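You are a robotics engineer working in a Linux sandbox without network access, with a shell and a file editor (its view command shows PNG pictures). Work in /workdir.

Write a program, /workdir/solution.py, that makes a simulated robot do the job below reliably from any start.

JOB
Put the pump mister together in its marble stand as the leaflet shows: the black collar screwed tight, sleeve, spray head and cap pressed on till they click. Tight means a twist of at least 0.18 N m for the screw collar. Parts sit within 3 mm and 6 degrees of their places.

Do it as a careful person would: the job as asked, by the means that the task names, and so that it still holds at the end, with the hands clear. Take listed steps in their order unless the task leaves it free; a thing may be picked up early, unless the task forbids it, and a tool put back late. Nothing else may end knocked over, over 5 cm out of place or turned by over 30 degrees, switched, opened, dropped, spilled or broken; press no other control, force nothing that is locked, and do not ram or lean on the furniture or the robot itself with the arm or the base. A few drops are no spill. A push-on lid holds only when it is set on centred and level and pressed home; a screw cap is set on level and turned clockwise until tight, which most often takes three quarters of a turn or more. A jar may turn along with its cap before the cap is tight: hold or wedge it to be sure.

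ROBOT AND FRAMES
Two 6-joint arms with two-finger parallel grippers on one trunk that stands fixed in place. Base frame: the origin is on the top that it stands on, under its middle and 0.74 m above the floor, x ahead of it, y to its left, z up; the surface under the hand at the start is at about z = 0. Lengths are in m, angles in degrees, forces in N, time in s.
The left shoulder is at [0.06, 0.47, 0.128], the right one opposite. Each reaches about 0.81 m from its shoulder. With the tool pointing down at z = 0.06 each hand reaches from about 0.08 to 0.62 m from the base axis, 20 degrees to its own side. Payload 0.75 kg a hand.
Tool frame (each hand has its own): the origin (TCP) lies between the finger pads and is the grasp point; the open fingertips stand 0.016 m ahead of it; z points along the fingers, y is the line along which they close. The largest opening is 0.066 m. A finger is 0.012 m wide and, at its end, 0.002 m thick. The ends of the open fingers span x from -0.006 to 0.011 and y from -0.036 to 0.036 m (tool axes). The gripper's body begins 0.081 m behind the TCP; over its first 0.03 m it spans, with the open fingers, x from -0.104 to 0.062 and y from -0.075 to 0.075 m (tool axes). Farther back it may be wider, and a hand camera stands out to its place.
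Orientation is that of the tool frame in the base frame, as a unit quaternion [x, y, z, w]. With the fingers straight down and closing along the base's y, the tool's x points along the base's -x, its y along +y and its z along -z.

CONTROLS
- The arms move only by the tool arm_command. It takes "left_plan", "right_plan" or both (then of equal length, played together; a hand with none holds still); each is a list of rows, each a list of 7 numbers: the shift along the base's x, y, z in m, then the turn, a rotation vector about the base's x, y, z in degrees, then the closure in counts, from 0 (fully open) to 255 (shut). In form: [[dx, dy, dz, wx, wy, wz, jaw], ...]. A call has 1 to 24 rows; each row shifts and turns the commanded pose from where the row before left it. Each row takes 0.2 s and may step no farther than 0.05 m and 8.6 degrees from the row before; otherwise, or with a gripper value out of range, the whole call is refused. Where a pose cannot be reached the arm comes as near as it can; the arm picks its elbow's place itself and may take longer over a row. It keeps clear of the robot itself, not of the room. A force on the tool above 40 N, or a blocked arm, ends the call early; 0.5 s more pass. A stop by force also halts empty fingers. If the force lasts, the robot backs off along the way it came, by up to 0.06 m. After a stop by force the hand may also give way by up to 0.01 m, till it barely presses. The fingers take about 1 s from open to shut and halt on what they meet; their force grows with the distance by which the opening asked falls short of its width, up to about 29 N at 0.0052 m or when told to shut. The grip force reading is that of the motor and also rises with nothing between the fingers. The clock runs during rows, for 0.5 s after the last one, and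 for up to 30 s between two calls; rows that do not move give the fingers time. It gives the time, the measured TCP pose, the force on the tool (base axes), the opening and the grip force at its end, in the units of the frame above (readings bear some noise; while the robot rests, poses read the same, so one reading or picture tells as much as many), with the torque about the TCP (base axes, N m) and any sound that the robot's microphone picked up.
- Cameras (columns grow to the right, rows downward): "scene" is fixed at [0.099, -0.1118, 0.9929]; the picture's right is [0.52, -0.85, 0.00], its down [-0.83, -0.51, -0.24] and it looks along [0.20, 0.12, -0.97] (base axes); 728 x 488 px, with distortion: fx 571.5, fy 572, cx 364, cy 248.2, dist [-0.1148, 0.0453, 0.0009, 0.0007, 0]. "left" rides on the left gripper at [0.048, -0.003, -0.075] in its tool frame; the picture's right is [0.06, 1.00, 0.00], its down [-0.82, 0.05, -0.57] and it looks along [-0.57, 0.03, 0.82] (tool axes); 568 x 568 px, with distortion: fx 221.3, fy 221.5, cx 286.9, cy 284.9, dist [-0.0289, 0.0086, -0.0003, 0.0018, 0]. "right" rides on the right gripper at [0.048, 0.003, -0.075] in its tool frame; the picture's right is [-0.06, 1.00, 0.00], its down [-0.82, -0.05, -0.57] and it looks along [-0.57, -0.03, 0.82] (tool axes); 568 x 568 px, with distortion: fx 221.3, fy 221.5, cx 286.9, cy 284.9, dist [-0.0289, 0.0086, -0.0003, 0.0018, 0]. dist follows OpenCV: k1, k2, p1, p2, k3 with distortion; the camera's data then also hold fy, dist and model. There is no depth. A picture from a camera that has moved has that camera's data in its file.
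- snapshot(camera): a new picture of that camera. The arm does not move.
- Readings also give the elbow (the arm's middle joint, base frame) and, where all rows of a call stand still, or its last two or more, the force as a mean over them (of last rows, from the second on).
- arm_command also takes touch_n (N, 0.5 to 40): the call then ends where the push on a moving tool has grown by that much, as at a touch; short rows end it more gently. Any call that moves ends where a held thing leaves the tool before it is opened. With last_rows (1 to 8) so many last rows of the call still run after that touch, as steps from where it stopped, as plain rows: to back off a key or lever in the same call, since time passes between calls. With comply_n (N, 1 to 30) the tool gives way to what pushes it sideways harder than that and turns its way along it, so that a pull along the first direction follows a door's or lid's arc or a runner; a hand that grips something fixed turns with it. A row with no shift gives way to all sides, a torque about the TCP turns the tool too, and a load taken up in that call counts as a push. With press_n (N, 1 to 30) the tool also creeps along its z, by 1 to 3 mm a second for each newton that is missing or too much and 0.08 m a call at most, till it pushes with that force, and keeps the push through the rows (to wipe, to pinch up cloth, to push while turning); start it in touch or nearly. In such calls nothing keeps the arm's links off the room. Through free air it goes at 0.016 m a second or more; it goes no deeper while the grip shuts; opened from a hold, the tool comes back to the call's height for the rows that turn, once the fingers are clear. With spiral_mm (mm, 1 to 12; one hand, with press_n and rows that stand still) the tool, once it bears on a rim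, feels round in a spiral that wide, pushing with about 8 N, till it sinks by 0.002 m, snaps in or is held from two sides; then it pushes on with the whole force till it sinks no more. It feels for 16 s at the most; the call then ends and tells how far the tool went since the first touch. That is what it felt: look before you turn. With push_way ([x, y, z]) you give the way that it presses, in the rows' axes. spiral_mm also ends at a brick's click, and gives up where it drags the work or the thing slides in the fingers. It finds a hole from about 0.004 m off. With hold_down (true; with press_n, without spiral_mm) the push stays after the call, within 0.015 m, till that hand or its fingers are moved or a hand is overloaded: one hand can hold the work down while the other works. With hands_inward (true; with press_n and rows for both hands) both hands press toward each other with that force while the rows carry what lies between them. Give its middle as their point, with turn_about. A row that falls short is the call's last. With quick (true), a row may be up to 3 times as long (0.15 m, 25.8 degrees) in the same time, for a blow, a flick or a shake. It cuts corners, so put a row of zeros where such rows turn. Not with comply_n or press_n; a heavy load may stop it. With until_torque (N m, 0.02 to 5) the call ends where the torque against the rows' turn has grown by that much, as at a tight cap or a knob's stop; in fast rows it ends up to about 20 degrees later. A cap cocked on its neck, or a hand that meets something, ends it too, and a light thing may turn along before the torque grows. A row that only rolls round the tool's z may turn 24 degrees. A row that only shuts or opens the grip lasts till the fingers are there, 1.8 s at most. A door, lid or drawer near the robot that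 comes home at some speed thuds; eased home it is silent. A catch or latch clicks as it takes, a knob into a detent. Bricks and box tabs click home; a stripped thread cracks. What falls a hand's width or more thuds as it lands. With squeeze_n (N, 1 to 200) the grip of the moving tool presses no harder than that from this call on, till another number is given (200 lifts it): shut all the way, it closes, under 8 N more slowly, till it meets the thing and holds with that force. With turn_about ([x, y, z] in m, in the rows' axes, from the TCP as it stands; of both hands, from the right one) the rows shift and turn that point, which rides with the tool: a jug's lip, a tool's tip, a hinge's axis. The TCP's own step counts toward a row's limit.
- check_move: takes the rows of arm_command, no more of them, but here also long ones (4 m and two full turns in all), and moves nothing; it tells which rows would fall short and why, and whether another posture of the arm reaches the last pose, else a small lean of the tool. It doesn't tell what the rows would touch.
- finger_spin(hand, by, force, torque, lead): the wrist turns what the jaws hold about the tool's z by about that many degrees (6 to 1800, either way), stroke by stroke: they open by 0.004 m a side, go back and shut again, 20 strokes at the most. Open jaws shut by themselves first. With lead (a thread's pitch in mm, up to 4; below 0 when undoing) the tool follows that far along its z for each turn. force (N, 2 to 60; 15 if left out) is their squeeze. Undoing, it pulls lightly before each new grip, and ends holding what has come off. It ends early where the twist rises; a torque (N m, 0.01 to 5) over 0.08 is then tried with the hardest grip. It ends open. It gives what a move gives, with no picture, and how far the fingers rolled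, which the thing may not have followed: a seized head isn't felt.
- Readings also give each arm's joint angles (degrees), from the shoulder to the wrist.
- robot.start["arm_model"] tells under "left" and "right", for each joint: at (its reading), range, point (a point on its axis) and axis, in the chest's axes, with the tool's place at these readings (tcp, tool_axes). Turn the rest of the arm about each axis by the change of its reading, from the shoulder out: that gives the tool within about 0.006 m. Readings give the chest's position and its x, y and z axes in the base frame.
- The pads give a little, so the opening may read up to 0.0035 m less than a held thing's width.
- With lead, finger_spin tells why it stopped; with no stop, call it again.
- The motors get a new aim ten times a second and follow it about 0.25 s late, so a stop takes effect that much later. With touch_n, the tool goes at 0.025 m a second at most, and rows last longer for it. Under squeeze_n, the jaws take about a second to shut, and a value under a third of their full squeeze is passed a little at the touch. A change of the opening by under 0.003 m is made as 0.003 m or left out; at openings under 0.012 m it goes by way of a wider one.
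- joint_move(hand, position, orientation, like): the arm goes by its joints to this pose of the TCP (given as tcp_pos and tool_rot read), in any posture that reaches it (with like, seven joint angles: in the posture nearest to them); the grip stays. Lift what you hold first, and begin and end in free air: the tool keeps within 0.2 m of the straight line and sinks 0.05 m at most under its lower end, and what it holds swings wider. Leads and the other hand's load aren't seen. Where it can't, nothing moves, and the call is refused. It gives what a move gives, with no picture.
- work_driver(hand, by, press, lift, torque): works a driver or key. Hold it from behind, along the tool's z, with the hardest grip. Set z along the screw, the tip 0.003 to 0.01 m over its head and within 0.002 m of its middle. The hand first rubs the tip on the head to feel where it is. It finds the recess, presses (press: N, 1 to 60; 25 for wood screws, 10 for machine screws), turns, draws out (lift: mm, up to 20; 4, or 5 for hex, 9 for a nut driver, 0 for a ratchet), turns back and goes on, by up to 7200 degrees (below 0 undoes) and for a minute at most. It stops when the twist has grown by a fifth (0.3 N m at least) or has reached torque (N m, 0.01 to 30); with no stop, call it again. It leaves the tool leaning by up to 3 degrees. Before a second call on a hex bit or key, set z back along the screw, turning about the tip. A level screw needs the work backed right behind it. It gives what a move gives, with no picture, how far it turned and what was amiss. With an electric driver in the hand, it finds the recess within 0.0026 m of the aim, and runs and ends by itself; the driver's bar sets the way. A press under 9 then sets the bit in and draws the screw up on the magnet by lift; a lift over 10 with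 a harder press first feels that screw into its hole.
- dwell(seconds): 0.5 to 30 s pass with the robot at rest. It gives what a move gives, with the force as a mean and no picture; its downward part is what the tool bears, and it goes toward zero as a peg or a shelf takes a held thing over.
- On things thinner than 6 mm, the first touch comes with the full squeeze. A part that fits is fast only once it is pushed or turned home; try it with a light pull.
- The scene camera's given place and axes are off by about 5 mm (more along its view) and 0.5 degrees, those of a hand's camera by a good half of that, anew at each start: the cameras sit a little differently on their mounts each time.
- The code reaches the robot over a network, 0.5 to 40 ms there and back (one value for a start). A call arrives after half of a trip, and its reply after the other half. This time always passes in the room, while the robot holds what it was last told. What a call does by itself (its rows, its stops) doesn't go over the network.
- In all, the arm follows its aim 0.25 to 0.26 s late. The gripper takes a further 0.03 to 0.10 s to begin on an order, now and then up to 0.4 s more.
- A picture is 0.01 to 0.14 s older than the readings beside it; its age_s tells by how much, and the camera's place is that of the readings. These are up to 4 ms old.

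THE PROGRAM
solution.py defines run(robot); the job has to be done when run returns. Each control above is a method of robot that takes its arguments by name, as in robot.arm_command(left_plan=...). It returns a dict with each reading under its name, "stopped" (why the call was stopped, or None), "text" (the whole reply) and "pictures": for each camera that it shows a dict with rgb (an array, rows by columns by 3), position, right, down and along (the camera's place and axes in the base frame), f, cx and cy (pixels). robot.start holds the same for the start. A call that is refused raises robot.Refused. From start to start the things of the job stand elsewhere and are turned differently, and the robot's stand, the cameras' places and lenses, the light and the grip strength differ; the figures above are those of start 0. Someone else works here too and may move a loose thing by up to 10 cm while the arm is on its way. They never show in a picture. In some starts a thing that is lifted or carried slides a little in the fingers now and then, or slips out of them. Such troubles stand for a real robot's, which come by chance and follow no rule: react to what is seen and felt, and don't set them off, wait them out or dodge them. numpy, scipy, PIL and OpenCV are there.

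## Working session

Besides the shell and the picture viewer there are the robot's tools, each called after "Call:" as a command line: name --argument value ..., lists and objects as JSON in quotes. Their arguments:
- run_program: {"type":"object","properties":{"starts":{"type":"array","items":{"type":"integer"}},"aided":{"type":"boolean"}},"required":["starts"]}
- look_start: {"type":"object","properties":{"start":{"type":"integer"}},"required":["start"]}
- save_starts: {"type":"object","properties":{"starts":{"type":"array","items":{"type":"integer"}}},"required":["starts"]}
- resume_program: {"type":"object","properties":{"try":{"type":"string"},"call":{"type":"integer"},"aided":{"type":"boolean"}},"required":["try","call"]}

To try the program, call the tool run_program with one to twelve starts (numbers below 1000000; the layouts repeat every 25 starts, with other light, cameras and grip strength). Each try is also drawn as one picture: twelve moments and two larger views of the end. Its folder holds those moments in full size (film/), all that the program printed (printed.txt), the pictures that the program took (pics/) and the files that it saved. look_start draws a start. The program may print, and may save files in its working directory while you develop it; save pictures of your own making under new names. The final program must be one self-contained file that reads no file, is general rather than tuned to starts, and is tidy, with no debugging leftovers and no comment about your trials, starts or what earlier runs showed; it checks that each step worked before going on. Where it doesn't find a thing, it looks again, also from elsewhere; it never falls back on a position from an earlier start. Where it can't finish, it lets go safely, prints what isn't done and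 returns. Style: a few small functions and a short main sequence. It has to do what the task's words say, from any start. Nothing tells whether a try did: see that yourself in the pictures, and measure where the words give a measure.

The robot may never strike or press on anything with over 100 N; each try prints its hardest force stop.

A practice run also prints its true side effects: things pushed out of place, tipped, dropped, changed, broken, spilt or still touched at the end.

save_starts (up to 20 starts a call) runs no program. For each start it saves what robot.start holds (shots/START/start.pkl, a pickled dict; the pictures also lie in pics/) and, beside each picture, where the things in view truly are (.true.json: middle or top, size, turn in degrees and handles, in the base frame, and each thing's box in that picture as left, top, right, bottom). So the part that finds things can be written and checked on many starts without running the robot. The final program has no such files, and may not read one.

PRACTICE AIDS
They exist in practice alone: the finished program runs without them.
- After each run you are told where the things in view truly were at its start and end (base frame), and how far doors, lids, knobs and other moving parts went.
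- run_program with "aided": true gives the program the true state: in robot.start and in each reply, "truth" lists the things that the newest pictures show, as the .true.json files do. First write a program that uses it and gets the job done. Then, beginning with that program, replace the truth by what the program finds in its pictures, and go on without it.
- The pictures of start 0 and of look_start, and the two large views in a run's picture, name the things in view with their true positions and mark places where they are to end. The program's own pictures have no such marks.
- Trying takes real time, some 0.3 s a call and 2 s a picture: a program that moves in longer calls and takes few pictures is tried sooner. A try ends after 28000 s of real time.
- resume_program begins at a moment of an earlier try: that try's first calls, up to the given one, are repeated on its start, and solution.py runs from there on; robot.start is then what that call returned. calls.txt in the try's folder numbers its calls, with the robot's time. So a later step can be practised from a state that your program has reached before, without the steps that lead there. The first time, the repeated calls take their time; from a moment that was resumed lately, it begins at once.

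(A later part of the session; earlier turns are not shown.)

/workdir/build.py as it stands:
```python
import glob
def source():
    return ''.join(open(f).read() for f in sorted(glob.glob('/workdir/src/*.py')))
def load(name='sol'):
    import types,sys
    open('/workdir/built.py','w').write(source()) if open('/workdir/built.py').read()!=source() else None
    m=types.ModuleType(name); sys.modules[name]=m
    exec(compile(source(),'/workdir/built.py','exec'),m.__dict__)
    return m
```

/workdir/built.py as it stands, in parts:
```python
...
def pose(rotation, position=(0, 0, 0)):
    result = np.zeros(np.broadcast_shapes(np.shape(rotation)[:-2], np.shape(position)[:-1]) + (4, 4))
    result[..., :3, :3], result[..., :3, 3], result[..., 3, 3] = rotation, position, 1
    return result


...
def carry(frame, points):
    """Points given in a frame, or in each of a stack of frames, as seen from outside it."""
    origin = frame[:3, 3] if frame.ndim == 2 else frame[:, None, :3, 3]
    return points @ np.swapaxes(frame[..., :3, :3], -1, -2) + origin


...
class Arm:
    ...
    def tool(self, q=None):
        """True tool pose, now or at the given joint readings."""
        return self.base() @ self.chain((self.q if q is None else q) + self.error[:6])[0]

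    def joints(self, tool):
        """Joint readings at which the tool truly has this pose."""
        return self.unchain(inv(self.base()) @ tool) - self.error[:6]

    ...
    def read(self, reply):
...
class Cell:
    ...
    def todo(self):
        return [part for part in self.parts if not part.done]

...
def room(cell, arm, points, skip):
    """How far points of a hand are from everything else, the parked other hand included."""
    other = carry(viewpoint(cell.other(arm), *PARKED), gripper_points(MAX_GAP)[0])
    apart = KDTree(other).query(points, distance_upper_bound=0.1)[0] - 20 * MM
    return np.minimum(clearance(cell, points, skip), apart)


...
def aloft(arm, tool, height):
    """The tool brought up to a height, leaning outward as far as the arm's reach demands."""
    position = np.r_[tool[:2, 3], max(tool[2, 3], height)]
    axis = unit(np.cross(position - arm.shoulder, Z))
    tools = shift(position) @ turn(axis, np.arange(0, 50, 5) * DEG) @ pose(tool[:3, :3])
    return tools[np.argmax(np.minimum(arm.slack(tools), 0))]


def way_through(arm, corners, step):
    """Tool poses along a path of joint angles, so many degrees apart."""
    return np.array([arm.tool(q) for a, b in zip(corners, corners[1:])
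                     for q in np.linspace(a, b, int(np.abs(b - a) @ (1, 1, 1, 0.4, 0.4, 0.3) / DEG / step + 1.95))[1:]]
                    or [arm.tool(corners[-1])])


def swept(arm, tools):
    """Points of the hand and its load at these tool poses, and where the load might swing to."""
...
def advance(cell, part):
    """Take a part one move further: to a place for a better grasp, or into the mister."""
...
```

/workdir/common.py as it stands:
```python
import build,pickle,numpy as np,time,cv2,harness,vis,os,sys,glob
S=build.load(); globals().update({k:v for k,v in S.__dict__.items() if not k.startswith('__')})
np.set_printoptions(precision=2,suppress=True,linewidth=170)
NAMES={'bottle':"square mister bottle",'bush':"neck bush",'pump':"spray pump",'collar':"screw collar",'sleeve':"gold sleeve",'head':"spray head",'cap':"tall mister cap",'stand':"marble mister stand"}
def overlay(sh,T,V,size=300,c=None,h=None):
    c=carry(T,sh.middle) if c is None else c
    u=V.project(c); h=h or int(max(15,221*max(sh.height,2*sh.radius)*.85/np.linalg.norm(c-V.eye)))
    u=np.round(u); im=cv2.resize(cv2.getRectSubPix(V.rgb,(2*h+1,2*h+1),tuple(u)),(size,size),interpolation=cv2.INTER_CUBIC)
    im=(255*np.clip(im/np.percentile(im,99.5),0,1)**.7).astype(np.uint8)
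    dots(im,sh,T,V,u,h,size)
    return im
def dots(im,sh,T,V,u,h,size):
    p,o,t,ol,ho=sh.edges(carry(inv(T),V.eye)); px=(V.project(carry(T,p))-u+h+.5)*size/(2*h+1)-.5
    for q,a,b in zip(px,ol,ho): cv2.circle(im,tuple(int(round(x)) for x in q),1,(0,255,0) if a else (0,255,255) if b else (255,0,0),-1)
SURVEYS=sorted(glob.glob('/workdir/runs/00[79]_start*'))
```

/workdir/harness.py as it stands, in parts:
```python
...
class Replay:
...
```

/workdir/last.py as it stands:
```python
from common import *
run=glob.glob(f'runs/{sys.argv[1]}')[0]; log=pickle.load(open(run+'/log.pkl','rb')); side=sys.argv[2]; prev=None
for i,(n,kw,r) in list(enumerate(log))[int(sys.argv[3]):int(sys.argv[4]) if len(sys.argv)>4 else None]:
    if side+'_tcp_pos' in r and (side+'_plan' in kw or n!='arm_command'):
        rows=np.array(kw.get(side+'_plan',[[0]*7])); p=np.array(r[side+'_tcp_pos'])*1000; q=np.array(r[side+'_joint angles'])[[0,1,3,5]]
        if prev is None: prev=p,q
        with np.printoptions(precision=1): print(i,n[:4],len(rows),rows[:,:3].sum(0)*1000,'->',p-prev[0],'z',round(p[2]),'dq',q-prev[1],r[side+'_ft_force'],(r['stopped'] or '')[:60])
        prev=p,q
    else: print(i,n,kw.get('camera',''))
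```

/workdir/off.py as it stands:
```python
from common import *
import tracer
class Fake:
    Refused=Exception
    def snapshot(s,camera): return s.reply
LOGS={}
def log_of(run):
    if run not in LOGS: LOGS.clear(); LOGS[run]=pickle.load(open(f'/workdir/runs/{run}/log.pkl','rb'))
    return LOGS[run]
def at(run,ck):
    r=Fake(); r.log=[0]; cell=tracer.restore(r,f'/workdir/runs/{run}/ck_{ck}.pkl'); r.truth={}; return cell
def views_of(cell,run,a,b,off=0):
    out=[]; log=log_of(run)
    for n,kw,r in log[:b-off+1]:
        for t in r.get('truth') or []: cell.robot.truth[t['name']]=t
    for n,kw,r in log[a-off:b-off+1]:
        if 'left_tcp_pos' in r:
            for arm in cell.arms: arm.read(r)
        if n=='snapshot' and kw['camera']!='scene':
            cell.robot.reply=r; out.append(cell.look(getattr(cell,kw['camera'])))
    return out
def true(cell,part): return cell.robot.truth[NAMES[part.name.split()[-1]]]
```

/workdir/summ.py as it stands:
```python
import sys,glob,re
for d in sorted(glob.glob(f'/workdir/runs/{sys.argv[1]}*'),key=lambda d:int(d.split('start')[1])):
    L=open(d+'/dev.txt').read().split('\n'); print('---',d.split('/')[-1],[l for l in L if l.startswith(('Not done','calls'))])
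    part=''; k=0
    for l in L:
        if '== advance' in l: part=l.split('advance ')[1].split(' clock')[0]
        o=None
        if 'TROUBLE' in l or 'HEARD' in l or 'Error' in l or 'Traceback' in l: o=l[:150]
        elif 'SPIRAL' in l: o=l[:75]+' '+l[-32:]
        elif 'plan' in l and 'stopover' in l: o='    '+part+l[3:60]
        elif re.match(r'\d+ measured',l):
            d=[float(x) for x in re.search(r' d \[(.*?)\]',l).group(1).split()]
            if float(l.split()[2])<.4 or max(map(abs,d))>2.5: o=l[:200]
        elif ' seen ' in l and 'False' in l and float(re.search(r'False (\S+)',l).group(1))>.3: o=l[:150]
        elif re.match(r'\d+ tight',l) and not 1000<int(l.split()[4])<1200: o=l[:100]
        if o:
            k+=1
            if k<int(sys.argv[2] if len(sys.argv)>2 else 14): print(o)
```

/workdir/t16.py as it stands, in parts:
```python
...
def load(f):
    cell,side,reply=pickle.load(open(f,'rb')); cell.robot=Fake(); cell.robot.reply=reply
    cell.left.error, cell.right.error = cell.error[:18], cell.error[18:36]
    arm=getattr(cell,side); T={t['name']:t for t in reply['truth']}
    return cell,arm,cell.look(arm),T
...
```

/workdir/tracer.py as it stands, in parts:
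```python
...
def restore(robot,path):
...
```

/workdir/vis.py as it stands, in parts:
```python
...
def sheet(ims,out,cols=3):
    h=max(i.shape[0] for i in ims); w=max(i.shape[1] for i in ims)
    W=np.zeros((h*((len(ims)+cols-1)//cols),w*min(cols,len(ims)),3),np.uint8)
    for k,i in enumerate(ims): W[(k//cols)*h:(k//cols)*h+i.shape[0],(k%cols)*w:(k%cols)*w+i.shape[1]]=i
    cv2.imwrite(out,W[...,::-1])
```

Call:
run_program --starts '[8,10,5,13,15,17,18,19,20,21,22,24]' --aided true

```text
start 8: the program ran to its end; ended at 984 s after 501 calls; force stops 0; side effects: none; picture: runs/031_start8/film.png
truly, at the start (base frame, m): square mister bottle middle [0.303, 0.25, 0.022], turned 98.0 degrees; neck bush middle [0.48, -0.071, 0.02], turned -171.0 degrees; spray pump middle [0.425, 0.065, 0.07], turned 90.0 degrees; screw collar middle [0.248, -0.245, 0.027], turned 16.0 degrees; gold sleeve middle [0.434, -0.023, 0.03], turned 85.0 degrees; spray head middle [0.305, 0.059, 0.02], turned -24.0 degrees; tall mister cap middle [0.38, -0.235, 0.041], turned -96.0 degrees; marble mister stand middle [0.34, -0.06, 0.03], turned -90.0 degrees; mister work board middle [0.35, -0.06, 0.049], turned -90.0 degrees; mister leaflet middle [0.615, -0.073, 0.133], turned -90.0 degrees
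truly, at the end (base frame, m): square mister bottle middle [0.355, -0.123, 0.069], turned 83.0 degrees; neck bush middle [0.355, -0.123, 0.111], turned 158.0 degrees; spray pump middle [0.453, -0.009, 0.07], turned 84.0 degrees; screw collar middle [0.242, -0.296, 0.027], turned 10.0 degrees; gold sleeve middle [0.453, -0.097, 0.03], turned 79.0 degrees; spray head middle [0.333, -0.001, 0.02], turned -31.0 degrees; tall mister cap middle [0.374, -0.301, 0.041], turned -103.0 degrees; black sock tray middle [0.285, -0.525, 0.018], turned -90.0 degrees; marble mister stand middle [0.355, -0.123, 0.03], turned -97.0 degrees; mister work board middle [0.365, -0.124, 0.049], turned -97.0 degrees

start 10: the program ran to its end; ended at 506 s after 330 calls; force stops 0; side effects: none; picture: runs/031_start10/film.png
truly, at the start (base frame, m): square mister bottle middle [0.223, -0.18, 0.056], turned 68.0 degrees; neck bush middle [0.359, 0.165, 0.02], turned 107.0 degrees; spray pump middle [0.425, 0.065, 0.07], turned 90.0 degrees; screw collar middle [0.42, -0.322, 0.015], turned -131.0 degrees; gold sleeve middle [0.341, -0.183, 0.03], turned -146.0 degrees; spray head middle [0.212, -0.089, 0.02], turned -179.0 degrees; tall mister cap middle [0.452, -0.133, 0.041], turned 166.0 degrees; marble mister stand middle [0.34, -0.06, 0.03], turned -90.0 degrees; mister work board middle [0.35, -0.06, 0.049], turned -90.0 degrees; black sock tray middle [0.285, -0.525, 0.018], turned -90.0 degrees; mister leaflet middle [0.615, -0.079, 0.133], turned -90.0 degrees
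truly, at the end (base frame, m): square mister bottle middle [0.34, -0.06, 0.069], turned 90.0 degrees; neck bush middle [0.341, -0.06, 0.111], turned 90.0 degrees; spray pump middle [0.341, -0.06, 0.091], turned 82.0 degrees; gold sleeve middle [0.34, -0.06, 0.115], turned -107.0 degrees; spray head middle [0.341, -0.06, 0.142], turned 164.0 degrees; tall mister cap middle [0.34, -0.06, 0.13], turned -177.0 degrees; black sock tray middle [0.285, -0.525, 0.018], turned -90.0 degrees; marble mister stand middle [0.34, -0.06, 0.03], turned -90.0 degrees; mister work board middle [0.35, -0.06, 0.049], turned -90.0 degrees

start 5: the program ran to its end; ended at 581 s after 375 calls; force stops 0; side effects: none; picture: runs/031_start5/film.png
truly, at the start (base frame, m): square mister bottle middle [0.21, 0.079, 0.056], turned -145.0 degrees; neck bush middle [0.415, 0.145, 0.02], turned -156.0 degrees; spray pump middle [0.425, 0.065, 0.07], turned 90.0 degrees; screw collar middle [0.433, -0.341, 0.015], turned 27.0 degrees; gold sleeve middle [0.457, -0.094, 0.03], turned 138.0 degrees; spray head middle [0.291, -0.321, 0.008], turned -127.0 degrees; tall mister cap middle [0.323, -0.172, 0.041], turned -153.0 degrees; marble mister stand middle [0.34, -0.06, 0.03], turned -90.0 degrees; mister work board middle [0.35, -0.06, 0.049], turned -90.0 degrees; mister leaflet middle [0.61, -0.06, 0.133], turned -90.0 degrees; black sock tray middle [0.285, -0.525, 0.018], turned -90.0 degrees
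truly, at the end (base frame, m): square mister bottle middle [0.34, -0.06, 0.069], turned 180.0 degrees; spray pump middle [0.34, -0.061, 0.091], turned 82.0 degrees; screw collar middle [0.34, -0.06, 0.114], turned 62.0 degrees; gold sleeve middle [0.34, -0.06, 0.115], turned 153.0 degrees; spray head middle [0.34, -0.061, 0.142], turned -110.0 degrees; tall mister cap middle [0.34, -0.06, 0.13], turned -102.0 degrees; black sock tray middle [0.285, -0.525, 0.018], turned -90.0 degrees; marble mister stand middle [0.34, -0.06, 0.03], turned -90.0 degrees; mister work board middle [0.35, -0.06, 0.049], turned -90.0 degrees

start 13: the program ran to its end; ended at 515 s after 319 calls; force stops 0; side effects: none; picture: runs/031_start13/film.png
truly, at the start (base frame, m): square mister bottle middle [0.234, -0.033, 0.056], turned 118.0 degrees; neck bush middle [0.373, 0.075, 0.02], turned 93.0 degrees; spray pump middle [0.425, 0.065, 0.07], turned 90.0 degrees; screw collar middle [0.251, -0.169, 0.027], turned 167.0 degrees; gold sleeve middle [0.383, -0.24, 0.03], turned 110.0 degrees; spray head middle [0.206, -0.26, 0.02], turned 16.0 degrees; tall mister cap middle [0.388, 0.157, 0.041], turned -52.0 degrees; marble mister stand middle [0.34, -0.06, 0.03], turned -90.0 degrees; mister work board middle [0.35, -0.06, 0.049], turned -90.0 degrees; mister leaflet middle [0.61, -0.06, 0.133], turned -90.0 degrees; black sock tray middle [0.285, -0.525, 0.018], turned -90.0 degrees
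truly, at the end (base frame, m): square mister bottle middle [0.341, -0.06, 0.069], turned 180.0 degrees; gold sleeve middle [0.341, -0.06, 0.115], turned 125.0 degrees; tall mister cap middle [0.341, -0.06, 0.13], turned -74.0 degrees; black sock tray middle [0.285, -0.525, 0.018], turned -90.0 degrees; marble mister stand middle [0.34, -0.06, 0.03], turned -90.0 degrees; mister work board middle [0.35, -0.06, 0.049], turned -90.0 degrees

start 15: the program ran to its end; ended at 601 s after 387 calls; force stops 0; side effects: none; picture: runs/031_start15/film.png
truly, at the start (base frame, m): square mister bottle middle [0.277, 0.157, 0.056], turned -157.0 degrees; neck bush middle [0.464, 0.117, 0.02], turned -84.0 degrees; spray pump middle [0.425, 0.065, 0.07], turned 90.0 degrees; screw collar middle [0.244, -0.211, 0.027], turned -17.0 degrees; gold sleeve middle [0.464, -0.064, 0.03], turned 7.0 degrees; spray head middle [0.21, -0.122, 0.02], turned -65.0 degrees; tall mister cap middle [0.317, -0.165, 0.041], turned -6.0 degrees; marble mister stand middle [0.34, -0.06, 0.03], turned -90.0 degrees; mister work board middle [0.35, -0.06, 0.049], turned -90.0 degrees; mister leaflet middle [0.61, -0.06, 0.133], turned -90.0 degrees; black sock tray middle [0.285, -0.525, 0.018], turned -90.0 degrees
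truly, at the end (base frame, m): square mister bottle middle [0.34, -0.06, 0.069], turned 180.0 degrees; spray pump middle [0.34, -0.061, 0.091], turned 81.0 degrees; screw collar middle [0.34, -0.06, 0.114], turned -31.0 degrees; gold sleeve middle [0.34, -0.06, 0.115], turned 93.0 degrees; tall mister cap middle [0.34, -0.06, 0.13], turned 52.0 degrees; black sock tray middle [0.285, -0.525, 0.018], turned -90.0 degrees; marble mister stand middle [0.34, -0.06, 0.03], turned -90.0 degrees; mister work board middle [0.35, -0.06, 0.049], turned -90.0 degrees

start 17: the program ran to its end; ended at 522 s after 328 calls; force stops 0; side effects: none; picture: runs/031_start17/film.png
truly, at the start (base frame, m): square mister bottle middle [0.328, 0.195, 0.044], turned -175.0 degrees; neck bush middle [0.392, 0.159, 0.02], turned 21.0 degrees; spray pump middle [0.425, 0.065, 0.07], turned 90.0 degrees; screw collar middle [0.234, -0.092, 0.027], turned -90.0 degrees; gold sleeve middle [0.342, -0.218, 0.03], turned -104.0 degrees; spray head middle [0.278, -0.35, 0.008], turned -77.0 degrees; tall mister cap middle [0.459, -0.273, 0.041], turned -179.0 degrees; marble mister stand middle [0.34, -0.06, 0.03], turned -90.0 degrees; mister work board middle [0.35, -0.06, 0.049], turned -90.0 degrees; mister leaflet middle [0.611, -0.061, 0.133], turned -90.0 degrees; black sock tray middle [0.285, -0.525, 0.018], turned -90.0 degrees
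truly, at the end (base frame, m): square mister bottle middle [0.34, -0.06, 0.069], turned 180.0 degrees; neck bush middle [0.34, -0.06, 0.111], turned 3.0 degrees; spray pump middle [0.34, -0.06, 0.091], turned 80.0 degrees; screw collar middle [0.34, -0.06, 0.114], turned -130.0 degrees; gold sleeve middle [0.34, -0.06, 0.115], turned -77.0 degrees; spray head middle [0.34, -0.06, 0.142], turned -49.0 degrees; tall mister cap middle [0.34, -0.06, 0.13], turned -134.0 degrees; black sock tray middle [0.285, -0.525, 0.018], turned -90.0 degrees; marble mister stand middle [0.34, -0.06, 0.03], turned -90.0 degrees; mister work board middle [0.35, -0.06, 0.049], turned -90.0 degrees

start 18: the program ran to its end; ended at 512 s after 335 calls; force stops 0; side effects: none; picture: runs/031_start18/film.png
truly, at the start (base frame, m): square mister bottle middle [0.243, 0.059, 0.056], turned -118.0 degrees; neck bush middle [0.373, 0.124, 0.02], turned 111.0 degrees; spray pump middle [0.425, 0.065, 0.07], turned 90.0 degrees; screw collar middle [0.261, -0.26, 0.027], turned 168.0 degrees; gold sleeve middle [0.36, 0.039, 0.03], turned -106.0 degrees; spray head middle [0.225, -0.078, 0.02], turned 124.0 degrees; tall mister cap middle [0.43, -0.158, 0.041], turned 81.0 degrees; marble mister stand middle [0.34, -0.06, 0.03], turned -90.0 degrees; mister work board middle [0.35, -0.06, 0.049], turned -90.0 degrees; mister leaflet middle [0.61, -0.06, 0.133], turned -90.0 degrees
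truly, at the end (base frame, m): square mister bottle middle [0.34, -0.06, 0.069], turned -90.0 degrees; spray pump middle [0.341, -0.061, 0.091], turned 72.0 degrees; screw collar middle [0.34, -0.06, 0.114], turned 165.0 degrees; gold sleeve middle [0.34, -0.06, 0.115], turned -142.0 degrees; spray head middle [0.341, -0.061, 0.142], turned 91.0 degrees; tall mister cap middle [0.34, -0.06, 0.13], turned 94.0 degrees; black sock tray middle [0.285, -0.525, 0.018], turned -90.0 degrees; marble mister stand middle [0.34, -0.06, 0.03], turned -90.0 degrees; mister work board middle [0.35, -0.06, 0.049], turned -90.0 degrees

start 19: the program ran to its end; ended at 795 s after 475 calls; force stops 0; side effects: none; picture: runs/031_start19/film.png
truly, at the start (base frame, m): square mister bottle middle [0.337, 0.208, 0.048], turned -41.0 degrees; neck bush middle [0.465, 0.061, 0.02], turned -117.0 degrees; spray pump middle [0.425, 0.065, 0.07], turned 90.0 degrees; screw collar middle [0.366, -0.349, 0.015], turned -15.0 degrees; gold sleeve middle [0.349, -0.191, 0.03], turned -8.0 degrees; spray head middle [0.197, -0.248, 0.008], turned -142.0 degrees; tall mister cap middle [0.36, 0.055, 0.041], turned -162.0 degrees; marble mister stand middle [0.34, -0.06, 0.03], turned -90.0 degrees; mister work board middle [0.35, -0.06, 0.049], turned -90.0 degrees; mister leaflet middle [0.609, -0.045, 0.133], turned -90.0 degrees
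truly, at the end (base frame, m): square mister bottle middle [0.34, -0.06, 0.069], turned -180.0 degrees; neck bush middle [0.465, 0.061, 0.02], turned -117.0 degrees; spray pump middle [0.425, 0.064, 0.07], turned 92.0 degrees; screw collar middle [0.366, -0.349, 0.015], turned -15.0 degrees; gold sleeve middle [0.349, -0.191, 0.03], turned -8.0 degrees; spray head middle [0.197, -0.248, 0.008], turned -142.0 degrees; tall mister cap middle [0.36, 0.055, 0.041], turned -162.0 degrees; black sock tray middle [0.285, -0.525, 0.018], turned -90.0 degrees; marble mister stand middle [0.34, -0.06, 0.03], turned -90.0 degrees; mister work board middle [0.35, -0.06, 0.049], turned -90.0 degrees

start 20: the program ran to its end; ended at 533 s after 334 calls; force stops 0; side effects: none; picture: runs/031_start20/film.png
truly, at the start (base frame, m): square mister bottle middle [0.284, 0.237, 0.022], turned 6.0 degrees; neck bush middle [0.447, 0.107, 0.02], turned -144.0 degrees; spray pump middle [0.425, 0.065, 0.07], turned 90.0 degrees; screw collar middle [0.26, -0.342, 0.015], turned -54.0 degrees; gold sleeve middle [0.423, -0.219, 0.03], turned 157.0 degrees; spray head middle [0.215, -0.125, 0.02], turned -94.0 degrees; tall mister cap middle [0.342, -0.228, 0.041], turned -135.0 degrees; marble mister stand middle [0.34, -0.06, 0.03], turned -90.0 degrees; mister work board middle [0.35, -0.06, 0.049], turned -90.0 degrees; mister leaflet middle [0.61, -0.06, 0.133], turned -90.0 degrees; black sock tray middle [0.285, -0.525, 0.018], turned -90.0 degrees
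truly, at the end (base frame, m): square mister bottle middle [0.34, -0.06, 0.069], turned -90.0 degrees; neck bush middle [0.34, -0.06, 0.111], turned -94.0 degrees; spray pump middle [0.34, -0.06, 0.091], turned 83.0 degrees; screw collar middle [0.34, -0.06, 0.114], turned -35.0 degrees; gold sleeve middle [0.34, -0.06, 0.115], turned -180.0 degrees; spray head middle [0.34, -0.06, 0.142], turned -112.0 degrees; tall mister cap middle [0.34, -0.06, 0.13], turned -123.0 degrees; black sock tray middle [0.285, -0.525, 0.018], turned -90.0 degrees; marble mister stand middle [0.34, -0.06, 0.03], turned -90.0 degrees; mister work board middle [0.35, -0.06, 0.049], turned -90.0 degrees

start 21: the program ran to its end; ended at 529 s after 326 calls; force stops 0; side effects: none; picture: runs/031_start21/film.png
truly, at the start (base frame, m): square mister bottle middle [0.385, 0.249, 0.022], turned -162.0 degrees; neck bush middle [0.475, 0.097, 0.02], turned -124.0 degrees; spray pump middle [0.425, 0.065, 0.07], turned 90.0 degrees; screw collar middle [0.22, -0.174, 0.027], turned -88.0 degrees; gold sleeve middle [0.363, -0.247, 0.03], turned -152.0 degrees; spray head middle [0.415, -0.299, 0.008], turned -47.0 degrees; tall mister cap middle [0.342, 0.122, 0.041], turned -54.0 degrees; marble mister stand middle [0.34, -0.06, 0.03], turned -90.0 degrees; mister work board middle [0.35, -0.06, 0.049], turned -90.0 degrees; mister leaflet middle [0.611, -0.058, 0.133], turned -90.0 degrees
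truly, at the end (base frame, m): square mister bottle middle [0.341, -0.06, 0.069], turned 90.0 degrees; gold sleeve middle [0.341, -0.06, 0.115], turned -135.0 degrees; tall mister cap middle [0.341, -0.06, 0.13], turned -60.0 degrees; black sock tray middle [0.285, -0.525, 0.018], turned -90.0 degrees; marble mister stand middle [0.34, -0.06, 0.03], turned -90.0 degrees; mister work board middle [0.35, -0.06, 0.049], turned -90.0 degrees

start 22: the program ran to its end; ended at 468 s after 291 calls; force stops 0; side effects: none; picture: runs/031_start22/film.png
truly, at the start (base frame, m): square mister bottle middle [0.244, -0.032, 0.056], turned -174.0 degrees; neck bush middle [0.464, -0.187, 0.02], turned -141.0 degrees; spray pump middle [0.425, 0.065, 0.07], turned 90.0 degrees; screw collar middle [0.412, -0.334, 0.015], turned 41.0 degrees; gold sleeve middle [0.452, -0.1, 0.03], turned -151.0 degrees; spray head middle [0.252, -0.276, 0.02], turned -57.0 degrees; tall mister cap middle [0.448, -0.029, 0.041], turned 24.0 degrees; marble mister stand middle [0.34, -0.06, 0.03], turned -90.0 degrees; mister work board middle [0.35, -0.06, 0.049], turned -90.0 degrees; mister leaflet middle [0.612, -0.053, 0.133], turned -90.0 degrees; black sock tray middle [0.285, -0.525, 0.018], turned -90.0 degrees
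truly, at the end (base frame, m): square mister bottle middle [0.34, -0.06, 0.069], turned -180.0 degrees; neck bush middle [0.34, -0.06, 0.111], turned -119.0 degrees; spray pump middle [0.34, -0.06, 0.091], turned 82.0 degrees; gold sleeve middle [0.34, -0.06, 0.115], turned -156.0 degrees; spray head middle [0.34, -0.06, 0.142], turned -44.0 degrees; tall mister cap middle [0.34, -0.06, 0.13], turned 43.0 degrees; black sock tray middle [0.285, -0.525, 0.018], turned -90.0 degrees; marble mister stand middle [0.34, -0.06, 0.03], turned -90.0 degrees; mister work board middle [0.35, -0.06, 0.049], turned -90.0 degrees

start 24: the program ran to its end; ended at 522 s after 333 calls; force stops 0; side effects: none; picture: runs/031_start24/film.png
truly, at the start (base frame, m): square mister bottle middle [0.331, 0.222, 0.044], turned -64.0 degrees; neck bush middle [0.456, -0.134, 0.02], turned 95.0 degrees; spray pump middle [0.425, 0.065, 0.07], turned 90.0 degrees; screw collar middle [0.206, -0.195, 0.027], turned 159.0 degrees; gold sleeve middle [0.446, -0.253, 0.03], turned 173.0 degrees; spray head middle [0.462, -0.321, 0.008], turned -3.0 degrees; tall mister cap middle [0.449, -0.059, 0.041], turned -98.0 degrees; marble mister stand middle [0.34, -0.06, 0.03], turned -90.0 degrees; mister work board middle [0.35, -0.06, 0.049], turned -90.0 degrees; mister leaflet middle [0.609, -0.11, 0.133], turned -90.0 degrees; black sock tray middle [0.285, -0.525, 0.018], turned -90.0 degrees
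truly, at the end (base frame, m): square mister bottle middle [0.341, -0.059, 0.069], turned -90.0 degrees; neck bush middle [0.341, -0.059, 0.111], turned 90.0 degrees; spray pump middle [0.341, -0.059, 0.091], turned 82.0 degrees; screw collar middle [0.341, -0.059, 0.114], turned 148.0 degrees; gold sleeve middle [0.341, -0.059, 0.115], turned -147.0 degrees; spray head middle [0.341, -0.059, 0.142], turned 25.0 degrees; tall mister cap middle [0.341, -0.059, 0.13], turned -60.0 degrees; black sock tray middle [0.285, -0.525, 0.018], turned -90.0 degrees; marble mister stand middle [0.34, -0.06, 0.03], turned -90.0 degrees; mister work board middle [0.35, -0.06, 0.049], turned -90.0 degrees
```

```bash
cd /workdir; python3 summ.py 031 12; python3 - <<'E'
from common import *
log=pickle.load(open('runs/031_start8/log.pkl','rb')); prev=None
for i,(n,kw,r) in enumerate(log):
    t=[x for x in r.get('truth') or [] if 'board' in x['name']]
    if t:
        c=(t[0]['centre'],t[0]['yaw'])
        if c!=prev: print(i,n,list(kw)[:3],r.get('clock'),c,r.get('left_tcp_pos'),r.get('left_ft_force'),r.get('right_tcp_pos'),r.get('right_ft_force'))
        prev=c
E
```

```text
--- 031_start5 ['Not done: nothing', 'calls 376 real 875']
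110 measured 0.49 anchor 0.70 [0.47 0.44 0.49] [-0.44  0.31  0.09] d [ 2.44 -3.3  -0.01] [-1.93 -1.27 -0.11] pump off [ 3.76 -4.69 87.64] lean [-1.01  1.88] F 5.3 gap 4.8 | T [343, -62, 178] foot 126 
205 TROUBLE the sleeve is no longer where it was | last fit 0.00 choose 0.76
--- 031_start8 ['Not done: pump, collar, sleeve, spray head, cap', 'calls 502 real 1418']
56 TROUBLE the stand is no longer where it was | last fit 0.06 choose 0.80
185 SPIRAL 3 neck bush off [ 2.59  6.4  10.33] lean [-0.77 -1.18] F 13.4 ga  None [[0.0007, 0.0028, 0.0002]]
203 TROUBLE the pump is not to be seen | last fit 0.83 choose 0.83
254 TROUBLE the pump is not to be seen | last fit 0.18 choose 0.19
303 TROUBLE the pump is not to be seen | last fit 0.07 choose 0.10
352 TROUBLE the pump is not to be seen | last fit 0.12 choose 0.20
401 TROUBLE the pump is not to be seen | last fit 0.19 choose 0.18
450 TROUBLE the pump is not to be seen | last fit 0.13 choose 0.13
499 TROUBLE the pump is not to be seen | last fit 0.20 choose 0.20
--- 031_start10 ['Not done: nothing', 'calls 331 real 819']
--- 031_start13 ['Not done: nothing', 'calls 320 real 827']
106 measured 0.58 anchor 0.70 [0.52 0.5  0.58] [-0.35 -1.03  0.18] d [ 1.22 -3.39  0.39] [-1.39 -1.18 -0.3 ] pump off [ 0.54 -1.44 89.22] lean [-1.24  1.13] F 5.0 gap 4.8 | T [339, -60, 180] foot 127 
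226 SPIRAL 3 sleeve off [0.67 0.15 2.62] lean [-0.76 -1.47] F 0.4 gap 32.4  com [[0.0005, -0.0008, -0.0246]]
--- 031_start15 ['Not done: nothing', 'calls 388 real 1005']
116 measured 0.48 anchor 0.70 [0.48 0.43 0.47] [ 0.09 -0.98  0.16] d [-3.25  5.77  0.41] [3.5  2.12 0.05] pump off [-4.19  6.94 87.63] lean [ 2.48 -3.9 ] F 4.0 gap 4.7 | T [340, -59, 178] foot 126 til
216 TROUBLE the sleeve is no longer where it was | last fit 0.05 choose 0.73
267 seen sleeve False 0.36 anchor 0.65 [ 1.63  0.93 -7.1 ] | T [420, -151, 30] foot 12 tilt 0
--- 031_start17 ['Not done: nothing', 'calls 329 real 848']
110 measured 0.55 anchor 0.74 [0.55 0.45 0.55] [-0.31  0.27  0.37] d [-3.22  4.55  0.63] [ 3.26  1.77 -0.08] pump off [-4.5   4.86 85.71] lean [ 2.13 -3.4 ] F -3.9 gap 4.7 | T [338, -60, 176] foot 124
--- 031_start18 ['Not done: nothing', 'calls 336 real 825']
113 measured 0.42 anchor 0.70 [0.42 0.31 0.34] [-0.13 -0.48  0.26] d [ 1.23 -4.07  0.15] [-1.8  -0.81 -0.14] pump off [ 0.92 -3.95 86.04] lean [-0.71  1.51] F 4.2 gap 4.6 | T [340, -61, 177] foot 125 
--- 031_start19 ['Not done: neck bush, pump, collar, sleeve, spray head, cap', 'calls 476 real 1025']
64 SPIRAL 3 bottle off [-0.01 -1.75  0.94] lean [-0.88  3.09] F -0.1 gap 42  comm [[-0.001, 0.001, -0.0205]]
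76 TROUBLE the neck bush is no longer where it was | last fit 0.00 choose 0.66
131 TROUBLE the neck bush is no longer where it was | last fit 0.00 choose 0.23
187 TROUBLE the neck bush is no longer where it was | last fit 0.00 choose 0.25
242 TROUBLE the neck bush is no longer where it was | last fit 0.00 choose 0.23
297 TROUBLE the neck bush is no longer where it was | last fit 0.00 choose 0.22
356 TROUBLE the fingers met something on their way to the neck bush | last fit 0.96 choose 0.27
412 TROUBLE the neck bush is no longer where it was | last fit 0.00 choose 0.20
470 TROUBLE the fingers met something on their way to the neck bush | last fit 0.91 choose 0.23
--- 031_start20 ['Not done: nothing', 'calls 335 real 815']
--- 031_start21 ['Not done: nothing', 'calls 327 real 831']
--- 031_start22 ['Not done: nothing', 'calls 292 real 753']
108 measured 0.52 anchor 0.69 [0.51 0.43 0.52] [-0.05 -0.74  0.21] d [-3.54  5.24  0.82] [3.61 2.19 0.07] pump off [-3.28  6.73 87.72] lean [ 2.01 -4.13] F 6.1 gap 4.5 | T [341, -60, 178] foot 126 til
115 SPIRAL 3 pump off [-1.53  0.57  3.88] lean [-0.36  0.95] F 2.1 gap 4.7  one [[-0.0014, 0.0031, -0.0753]]
201 SPIRAL 3 sleeve off [0.44 0.74 2.15] lean [-0.33 -0.52] F 4.5 gap 33.0  e com [[0.0001, 0.0002, -0.027]]
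--- 031_start24 ['Not done: nothing', 'calls 334 real 806']
0 start [] 0.0 ([0.35, -0.06, 0.049], -90.0) [0.3331, 0.117, 0.2711] [-0.2, 0.1, 0.0] [0.3272, -0.1302, 0.2354] [-0.2, 0.5, 0.2]
49 arm_command ['left_plan'] 102.8 ([0.355, -0.067, 0.049], -91.0) [0.3978, 0.1003, 0.1428] [-11.5, 21.9, -1.1] [0.1593, -0.3217, 0.2308] [1.3, 0.4, 0.4]
50 arm_command ['left_plan'] 105.7 ([0.365, -0.125, 0.049], -97.0) [0.3504, -0.0473, 0.126] [-0.9, 1.7, 0.8] [0.1593, -0.3217, 0.2308] [0.7, -0.1, 0.5]
154 arm_command ['left_plan'] 289.3 ([0.365, -0.124, 0.049], -97.0) [0.356, -0.1184, 0.0792] [1.5, -4.0, 4.1] [0.1613, -0.3196, 0.2265] [-1.0, -1.1, 0.5]
```

```bash
cd /workdir; cat > t27.py <<'E'
from off import *
r=harness.Replay('/workdir/runs/031_start8'); r.i=36; cell=tracer.restore(r,'/workdir/runs/031_start8/ck_36.pkl')
tv=S.travel
def spy(cell,arm,goal):
    if arm.load:
        print('pump',cell.pump.pose[:3,3],'holder',cell.holder.pose[:3,3]); print('q',arm.q/DEG,'goal',arm.joints(goal)/DEG)
        ends=swept(arm,np.array([arm.tool(),goal])); re=room(cell,arm,ends,arm.load); print('ends',re.min(1)/MM); re-=.2*abs(re)
        for height in np.arange(0.14,0.33,0.03):
            corners=[arm.q,*(arm.joints(aloft(arm,tool,height)) for tool in (arm.tool(),goal)),arm.joints(goal)]
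            tools=way_through(arm,corners,3); path=swept(arm,tools)
            wanted=(re+0.3*norm((path[:,None]-ends)[...,:2],axis=-1)).min(1); rm=room(cell,arm,path,arm.load)
            sp=rm-np.minimum(wanted,0.022); k=np.unravel_index(sp.argmin(),sp.shape)
            print(round(height,2),'spare %.1f'%(sp.min()/MM),k,sp.shape,path[k]/MM,'room',rm.min()/MM,[np.round(c/DEG) for c in corners[1:3]])
            if height<.15:
                for t,p,x in list(zip(tools,path,rm))[::4]: print('   ',t[:3,3]/MM,t[:3,2],np.round(arm.joints(t)/DEG),round(x.min()/MM),p[x.argmin()]/MM)
    tv(cell,arm,goal)
S.travel=spy
try: advance(cell,cell.todo()[0])
except BaseException as e: print(e)
for i in (48,49,50):
    n,kw,rr=r.all[i]; print(i,rr['left_joint angles'],np.array(kw['left_plan'])[:,:3].sum(0))
E
python3 t27.py
```

```text
pump [0.43 0.06 0.02] holder [0.43 0.06 0.02]
q [-19.29  -7.   138.89 -52.66  44.23 -77.  ] goal [-76.19  43.46  57.38  54.58  75.57 -88.22]
ends [ 5.48 14.25]
0.14 spare -14.4 (np.int64(77), np.int64(371)) (91, 372) [370.8    1.69  55.57] room 7.5660398718297435 [array([-19., -15., 132., -42.,  54., -92.]), array([-76.,  43.,  57.,  54.,  76., -87.])]
    [312.42 262.87  82.31] [ 0.1  -0.6  -0.79] [-19.  -8. 138. -52.  45. -78.] 12 [312.42 262.87  12.04]
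    [313.26 261.51 108.28] [ 0.1  -0.61 -0.79] [-19. -11. 136. -48.  49. -84.] 38 [313.26 261.51  38.  ]
    [312.37 262.89 133.73] [ 0.1  -0.6  -0.79] [-19. -14. 133. -44.  53. -90.] 63 [312.37 262.89  63.46]
    [315.27 256.67 138.21] [ 0.07 -0.57 -0.82] [-21. -13. 129. -39.  55. -92.] 68 [315.27 256.67  67.94]
    [320.21 247.2  135.56] [ 0.04 -0.52 -0.85] [-24. -10. 126. -34.  56. -91.] 65 [320.21 247.2   65.29]
    [325.63 237.38 132.73] [ 0.03 -0.46 -0.89] [-27.  -7. 122. -29.  57. -91.] 62 [325.63 237.38  62.46]
    [331.48 227.05 129.82] [ 0.02 -0.41 -0.91] [-30.  -4. 118. -24.  58. -91.] 60 [331.48 227.05  59.55]
    [337.68 216.07 126.94] [ 0.02 -0.35 -0.94] [-33.  -1. 114. -19.  59. -91.] 50 [337.68 216.07  56.67]
    [344.11 204.29 124.2 ] [ 0.03 -0.29 -0.96] [-36.   2. 110. -15.  61. -90.] 42 [344.11 204.29  53.93]
    [350.61 191.59 121.68] [ 0.05 -0.23 -0.97] [-38.   5. 107. -10.  62. -90.] 39 [350.61 191.59  51.41]
    [357.01 177.86 119.5 ] [ 0.08 -0.18 -0.98] [-41.   8. 103.  -5.  63. -90.] 37 [357.01 177.86  49.22]
    [363.1  163.03 117.71] [ 0.12 -0.13 -0.98] [-44.  10.  99.  -0.  64. -90.] 35 [363.1  163.03  47.44]
    [368.67 147.05 116.42] [ 0.17 -0.08 -0.98] [-47.  13.  95.   5.  65. -90.] 34 [368.67 147.05  46.15]
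    [373.46 129.92 115.67] [ 0.22 -0.04 -0.97] [-50.  16.  91.  10.  66. -89.] 33 [373.46 129.92  45.4 ]
    [377.24 111.67 115.52] [ 0.28 -0.01 -0.96] [-53.  19.  88.  14.  67. -89.] 23 [399.02  90.34 119.95]
    [379.75  92.36 116.02] [ 0.34  0.02 -0.94] [-56.  22.  84.  19.  68. -89.] 16 [411.79  86.38 113.71]
    [380.75  72.1  117.2 ] [ 0.41  0.04 -0.91] [-58.  25.  80.  24.  69. -89.] 15 [412.41  64.03 116.75]
    [380.    51.03 119.07] [ 0.48  0.05 -0.88] [-61.  28.  76.  29.  70. -88.] 19 [399.27  77.71 116.58]
    [377.28  29.34 121.65] [ 0.54  0.05 -0.84] [-64.  31.  73.  34.  72. -88.] 11 [384.98   6.15  59.22]
    [372.39   7.25 124.91] [ 0.61  0.05 -0.79] [-67.  34.  69.  39.  73. -88.] 12 [372.39   7.25  54.64]
    [365.15 -14.99 128.86] [ 0.67  0.04 -0.74] [-70.  37.  65.  43.  74. -88.] 11 [365.15 -14.99  58.58]
    [355.43 -37.11 133.44] [ 0.73  0.02 -0.68] [-73.  40.  61.  48.  75. -88.] 15 [355.43 -37.11  63.17]
    [343.12 -58.78 138.62] [ 0.79 -0.01 -0.62] [-75.  42.  57.  53.  76. -87.] 20 [343.12 -58.78  68.35]
0.17 spare 1.8 (np.int64(66), np.int64(2)) (98, 372) [403.64  57.85 140.89] room 12.884653842484928 [array([-19., -17., 128., -39.,  59., -97.]), array([-76.,  42.,  52.,  53.,  79., -83.])]
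0.2 spare 2.8 (np.int64(71), np.int64(371)) (106, 372) [390.19  72.65 115.37] room 12.923430853486146 [array([ -19.,  -19.,  124.,  -37.,   64., -101.]), array([-76.,  42.,  47.,  52.,  83., -78.])]
0.23 spare 2.8 (np.int64(114), np.int64(371)) (115, 372) [339.63 -64.1   62.25] room 13.295944820456848 [array([ -19.,  -20.,  119.,  -35.,   69., -105.]), array([-76.,  43.,  39.,  52.,  87., -73.])]
0.26 spare 2.8 (np.int64(129), np.int64(371)) (130, 372) [339.63 -64.1   62.25] room 13.552595279788488 [array([ -19.,  -21.,  113.,  -34.,   74., -109.]), array([-76.,  47.,  25.,  51.,  93., -66.])]
0.29 spare 2.8 (np.int64(115), np.int64(371)) (116, 372) [339.63 -64.1   62.25] room 13.739950439370293 [array([ -19.,  -21.,  108.,  -33.,   78., -112.]), array([-77.,  39.,  38.,  55.,  84., -77.])]
0.32 spare 2.8 (np.int64(117), np.int64(371)) (118, 372) [339.63 -64.1   62.25] room 13.888384394228574 [array([ -19.,  -20.,  101.,  -33.,   83., -115.]), array([-77.,  38.,  35.,  56.,  83., -78.])]
the stand is no longer where it was
48 [19.3, -7.0, 0.0, 138.9, 52.7, 44.2, 77.0] [ 0.01 -0.    0.06]
49 [57.5, 24.3, 0.0, 76.3, -26.5, 74.6, 86.9] [ 0.08 -0.19  0.07]
50 [76.1, 43.6, 0.0, 57.8, -54.9, 75.3, 88.7] [-0.04 -0.12 -0.02]
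```

```bash
cd /workdir; python3 - <<'E'
from off import *
cell=at('031_start8',36); log=log_of('031_start8')
for i in range(47,58):
    n,kw,r=log[i]
    if 'left_tcp_pos' not in r: continue
    cell.left.read(r); T=cell.left.tool()
    t=[x for x in r.get('truth') or [] if 'bottle' in x['name']][0]
    print(i,T[:3,3]/MM,'z',T[:3,2],'x',T[:3,0],'centre in tool',carry(inv(T),np.array(t['centre']))/MM,t['centre'],t['tilt'],t['foot_top_z'],r['left_ft_force'],r['left_finger_gap'],r.get('heard'))
E
head -20 runs/031_start8/dev.txt; cat runs/031_start8/calls.txt | sed -n 47,52p | cut -c1-200; ls runs/031_start8/film runs/030_start8/film
```

```text
47 [310.65 265.3   24.84] z [ 0.09 -0.59 -0.8 ] x [ 0.08 -0.8   0.6 ] centre in tool [ 9.9   8.47 10.79] [0.304, 0.25, 0.022] 90 [0.0, 0.044] [0.4, 0.0, 1.7] 0.043 None
48 [311.9  263.65  75.75] z [ 0.1  -0.6  -0.79] x [ 0.08 -0.79  0.61] centre in tool [ 0.6   7.36 23.79] [0.307, 0.248, 0.057] 60 [0.016, 0.098] [0.4, -0.6, -6.1] 0.0432 None
49 [395.13  83.62 146.79] z [ 0.44  0.09 -0.89] x [-0.81 -0.38 -0.44] centre in tool [10.69  6.9  25.1 ] [0.395, 0.088, 0.119] 3 [0.073, 0.164] [-11.5, 21.9, -1.1] 0.0435 None
50 [340.13 -63.47 129.53] z [ 0.8  -0.01 -0.6 ] x [-0.6  0.  -0.8] centre in tool [11.22  4.71 24.31] [0.353, -0.059, 0.106] 26 [0.056, 0.155] [-0.9, 1.7, 0.8] 0.0435 None
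51 [340.58 -63.6  121.89] z [ 0.8  -0.01 -0.6 ] x [-0.6 -0.  -0.8] centre in tool [11.69  3.78 24.23] [0.353, -0.06, 0.098] 25 [0.048, 0.148] [-0.2, -2.3, 2.5] 0.0435 None
52 [339.58 -63.82 120.61] z [ 0.81 -0.01 -0.59] x [-0.59  0.   -0.81] centre in tool [11.1   4.01 24.75] [0.353, -0.06, 0.097] 26 [0.047, 0.146] [1.0, -5.8, 5.1] 0.0435 None
53 [340.24 -64.73 120.44] z [ 0.81 -0.01 -0.59] x [-0.59  0.01 -0.81] centre in tool [10.83  3.99 24.9 ] [0.354, -0.061, 0.097] 26 [0.047, 0.146] [0.9, -8.7, 7.8] 0.0435 None
54 [340.31 -64.84 120.34] z [ 0.81 -0.02 -0.59] x [-0.59  0.   -0.81] centre in tool [10.82  4.19 24.74] [0.354, -0.061, 0.097] 26 [0.047, 0.146] [1.2, -6.6, 7.8] 0.0435 None
55 [340.48 -64.47 120.13] z [ 0.81 -0.02 -0.59] x [-0.59 -0.   -0.81] centre in tool [11.57  3.99 25.05] [0.354, -0.061, 0.096] 26 [0.047, 0.146] [2.6, -9.7, 8.3] 0.0435 None
57 [340.26 -64.58 120.16] z [ 0.81 -0.02 -0.59] x [-0.59 -0.01 -0.81] centre in tool [11.4   4.21 25.24] [0.354, -0.061, 0.096] 26 [0.047, 0.146] [-0.2, -0.3, 0.7] 0.0435 None
36 found, tour 1 stand [342.53 -64.17] -0.8
     bottle [310. 242.  22.] 90 | T [303, 250, 22] foot 0 tilt 90
     neck bush [481. -77.  22.] 0 | T [480, -71, 20] foot 12 tilt 0
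     pump [430.  60.  91.] 0 | T [425, 65, 70] foot 18 tilt 0
     collar [ 248. -248.   27.] 0 | T [248, -245, 27] foot 12 tilt 0
     sleeve [438. -28.  29.] 0 | T [434, -23, 30] foot 12 tilt 0
     spray head [309.  56.  20.] 0 | T [305, 59, 20] foot 12 tilt 0
     cap [ 379. -239.   40.] 0 | T [380, -235, 41] foot 12 tilt 0
36 == advance bottle clock 29.2
    plan left pitch 53 goal
47 grasp share 0.52 moved [1.88 1.95 0.04] hold err [-0.32 -0.    1.13] gap 43.0 grip 32.9
56 TROUBLE the stand is no longer where it was | last fit 0.06 choose 0.80
Looking again, because the stand is no longer where it was.
74 set down [237.84  19.09  33.9 ]
125 found, tour 2 stand [ 356.84 -128.7 ] -7.5
     bottle [246.  24.  34.] 90 | T [238, 24, 34] foot 12 tilt 90
     neck bush [ 494. -158.   22.] 0 | T [493, -150, 20] foot 12 tilt 0
     pump None None | T [453, -9, 70] foot 18 tilt 0
     collar [ 241. -300.   27.] 0 | T [242, -296, 27] foot 12 tilt 0
     sleeve [ 455. -104.   29.] 0 | T [453, -97, 30] foot 12 tilt 0
47 93.3 s arm_command
48 97.2 s arm_command
49 102.8 s arm_command
50 105.7 s arm_command
51 107.0 s arm_command
52 108.2 s arm_command
runs/030_start8/film:
00_0s.png
01_23s.png
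02_42s.png
03_74s.png
04_105s.png
05_128s.png
06_161s.png
07_190s.png
08_238s.png
09_296s.png
10_347s.png
11_417s.png

runs/031_start8/film:
00_0s.png
01_36s.png
02_53s.png
03_109s.png
04_145s.png
05_209s.png
06_276s.png
07_393s.png
08_508s.png
09_719s.png
10_883s.png
11_984s.png
```

```bash
cd /workdir; grep -v "^     " runs/031_start19/dev.txt | sed -n 8,60p | cut -c1-160; python3 last.py 031_start19 left 345 360;  python3 last.py 031_start19 right 345 360; python3 - <<'E'
from common import *
log=pickle.load(open('runs/031_start19/log.pkl','rb'))
ims=[]
for i in (76,353,354,355,352,351):
    if log[i][0]=='snapshot': ims.append(list(log[i][2]['pictures'].values())[0]['rgb'])
vis.sheet(ims,'v/a.png',2)
E
```

```text
68 lowered bottle off [ 0.91 -1.61  1.19] lean [-0.42  0.99] F 9.0 gap 42.8 steps 4 free max -0.8
72 seen bottle True 0.66 anchor 0.72 [-0.2  -0.12  0.01] | T [340, -60, 69] foot 25 tilt 0
72 == advance neck bush clock 74.8
    plan left pitch 20 goal
76 TROUBLE the neck bush is no longer where it was | last fit 0.00 choose 0.66
Looking again, because the neck bush is no longer where it was.
127 seen neck bush False 0.23 anchor 0.72 [-0.31  0.37  4.69] | T [465, 61, 20] foot 12 tilt 0
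127 found, tour 2 stand [341.5  -62.65] -0.3
127 == advance neck bush clock 188.0
    plan left pitch 20 goal
131 TROUBLE the neck bush is no longer where it was | last fit 0.00 choose 0.23
Looking again, because the neck bush is no longer where it was.
182 seen neck bush False 0.25 anchor 0.72 [0.34 0.51 4.81] | T [465, 61, 20] foot 12 tilt 0
182 found, tour 3 stand [341.61 -63.46] 0.6
182 == advance neck bush clock 277.8
    plan left pitch 20 goal
187 TROUBLE the neck bush is no longer where it was | last fit 0.00 choose 0.25
Looking again, because the neck bush is no longer where it was.
238 seen neck bush False 0.23 anchor 0.72 [-0.07  0.05  4.51] | T [465, 61, 20] foot 12 tilt 0
238 found, tour 4 stand [341.36 -62.74] -0.1
238 == advance neck bush clock 367.9
    plan left pitch 20 goal
242 TROUBLE the neck bush is no longer where it was | last fit 0.00 choose 0.23
Looking again, because the neck bush is no longer where it was.
293 seen neck bush False 0.22 anchor 0.72 [-0.21  0.25  4.66] | T [465, 61, 20] foot 12 tilt 0
293 found, tour 5 stand [341.77 -62.76] -0.2
293 == advance neck bush clock 456.8
    plan left pitch 20 goal
297 TROUBLE the neck bush is no longer where it was | last fit 0.00 choose 0.22
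Looking again, because the neck bush is no longer where it was.
348 seen neck bush False 0.27 anchor 0.72 [-0.43  0.3   4.46] | T [465, 61, 20] foot 12 tilt 0
348 found, tour 6 stand [341.93 -63.1 ] -0.3
348 == advance neck bush clock 545.3
    plan left pitch -20 goal
356 TROUBLE the fingers met something on their way to the neck bush | last fit 0.96 choose 0.27
Looking again, because the fingers met something on their way to the neck bush.
408 seen neck bush False 0.20 anchor 0.72 [-0.15  0.22  5.93] | T [465, 61, 20] foot 12 tilt 0
408 found, tour 7 stand [341.65 -62.5 ] -0.5
408 == advance neck bush clock 644.4
    plan left pitch 20 goal
412 TROUBLE the neck bush is no longer where it was | last fit 0.00 choose 0.20
Looking again, because the neck bush is no longer where it was.
463 seen neck bush False 0.23 anchor 0.72 [-0.07  0.41  4.37] | T [465, 61, 20] foot 12 tilt 0
463 found, tour 8 stand [341.72 -63.33] 0.4
463 == advance neck bush clock 733.7
    plan left pitch -20 goal
470 TROUBLE the fingers met something on their way to the neck bush | last fit 0.91 choose 0.23
Looking again, because the fingers met something on their way to the neck bush.
Not done: neck bush, pump, collar, sleeve, spray head, cap
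calls 476 real 1025
345 snapshot left
346 arm_ 13 [-44.8 101.5  -1.7] -> [0. 0. 0.] z 205 dq [0. 0. 0. 0.] [3.7, -8.1, 0.5] 
347 snapshot left
348 arm_ 8 [  2.4 205.3  15.2] -> [  0.3 205.   21.8] z 227 dq [-18.2 -35.1  27.3   7.3] [2.5, -3.1, 2.7] 
349 arm_command 
350 arm_ 3 [0. 0. 0.] -> [ 0.2  2.  -0.6] z 226 dq [-0.4 -0.2  0.3  0. ] [1.2, -2.8, 2.9] 
351 arm_ 24 [ 186.9 -194.5   16.2] -> [ 184.  -192.7   12. ] z 238 dq [ -1.5  44.8 -44.6  -9.4] [-3.8, 6.1, -3.3] 
352 arm_ 21 [  95.4  -88.8 -154.6] -> [  95.9  -90.5 -153.7] z 85 dq [ -1.2  27.2 -11.8 -20.2] [0.8, -1.6, 2.9] 
353 snapshot left
354 arm_ 5 [ -1.9   0.3 -24.1] -> [ -1.4   1.2 -23.2] z 61 dq [ 0.   0.9  3.1 -3.9] [-1.2, 1.6, 2.3] 
355 arm_ 4 [ -1.8  -2.5 -10. ] -> [ 0.7 -1.5 -3.6] z 58 dq [ 0.   0.3  0.1 -0.8] [-4.2, 6.2, 6.8] 
356 arm_ 4 [ -0.8   0.2 -10. ] -> [ 1.1 -2.2  0.6] z 58 dq [ 0.1 -0.1  0.3 -0.9] [-1.4, 2.9, 17.8] 
357 arm_ 3 [0. 0. 0.] -> [ 0.2 -0.6  0. ] z 58 dq [-0.1  0.   0.1 -0.3] [-1.1, 0.3, 16.8] 
358 arm_ 10 [ 4.8 -4.3 75.2] -> [-0.8 -0.3 36.5] z 95 dq [ 0.1 -1.7 -4.5  6.4] [1.0, -1.8, -5.0] 
359 arm_ 24 [-269.4  275.3  125. ] -> [-264.5  271.5  148.6] z 244 dq [  2.9 -66.7  51.1  31. ] [2.8, -2.3, 2.8] 
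345 snapshot left
346 arm_command 
347 snapshot left
348 arm_command 
349 arm_ 3 [ 3.3  2.2 -5.2] -> [0. 0. 0.] z 229 dq [0. 0. 0. 0.] [-0.9, -0.4, 2.2] 
350 arm_command 
351 arm_command 
352 arm_command 
353 snapshot left
354 arm_command 
355 arm_command 
356 arm_command 
357 arm_command 
358 arm_command 
359 arm_command 
```

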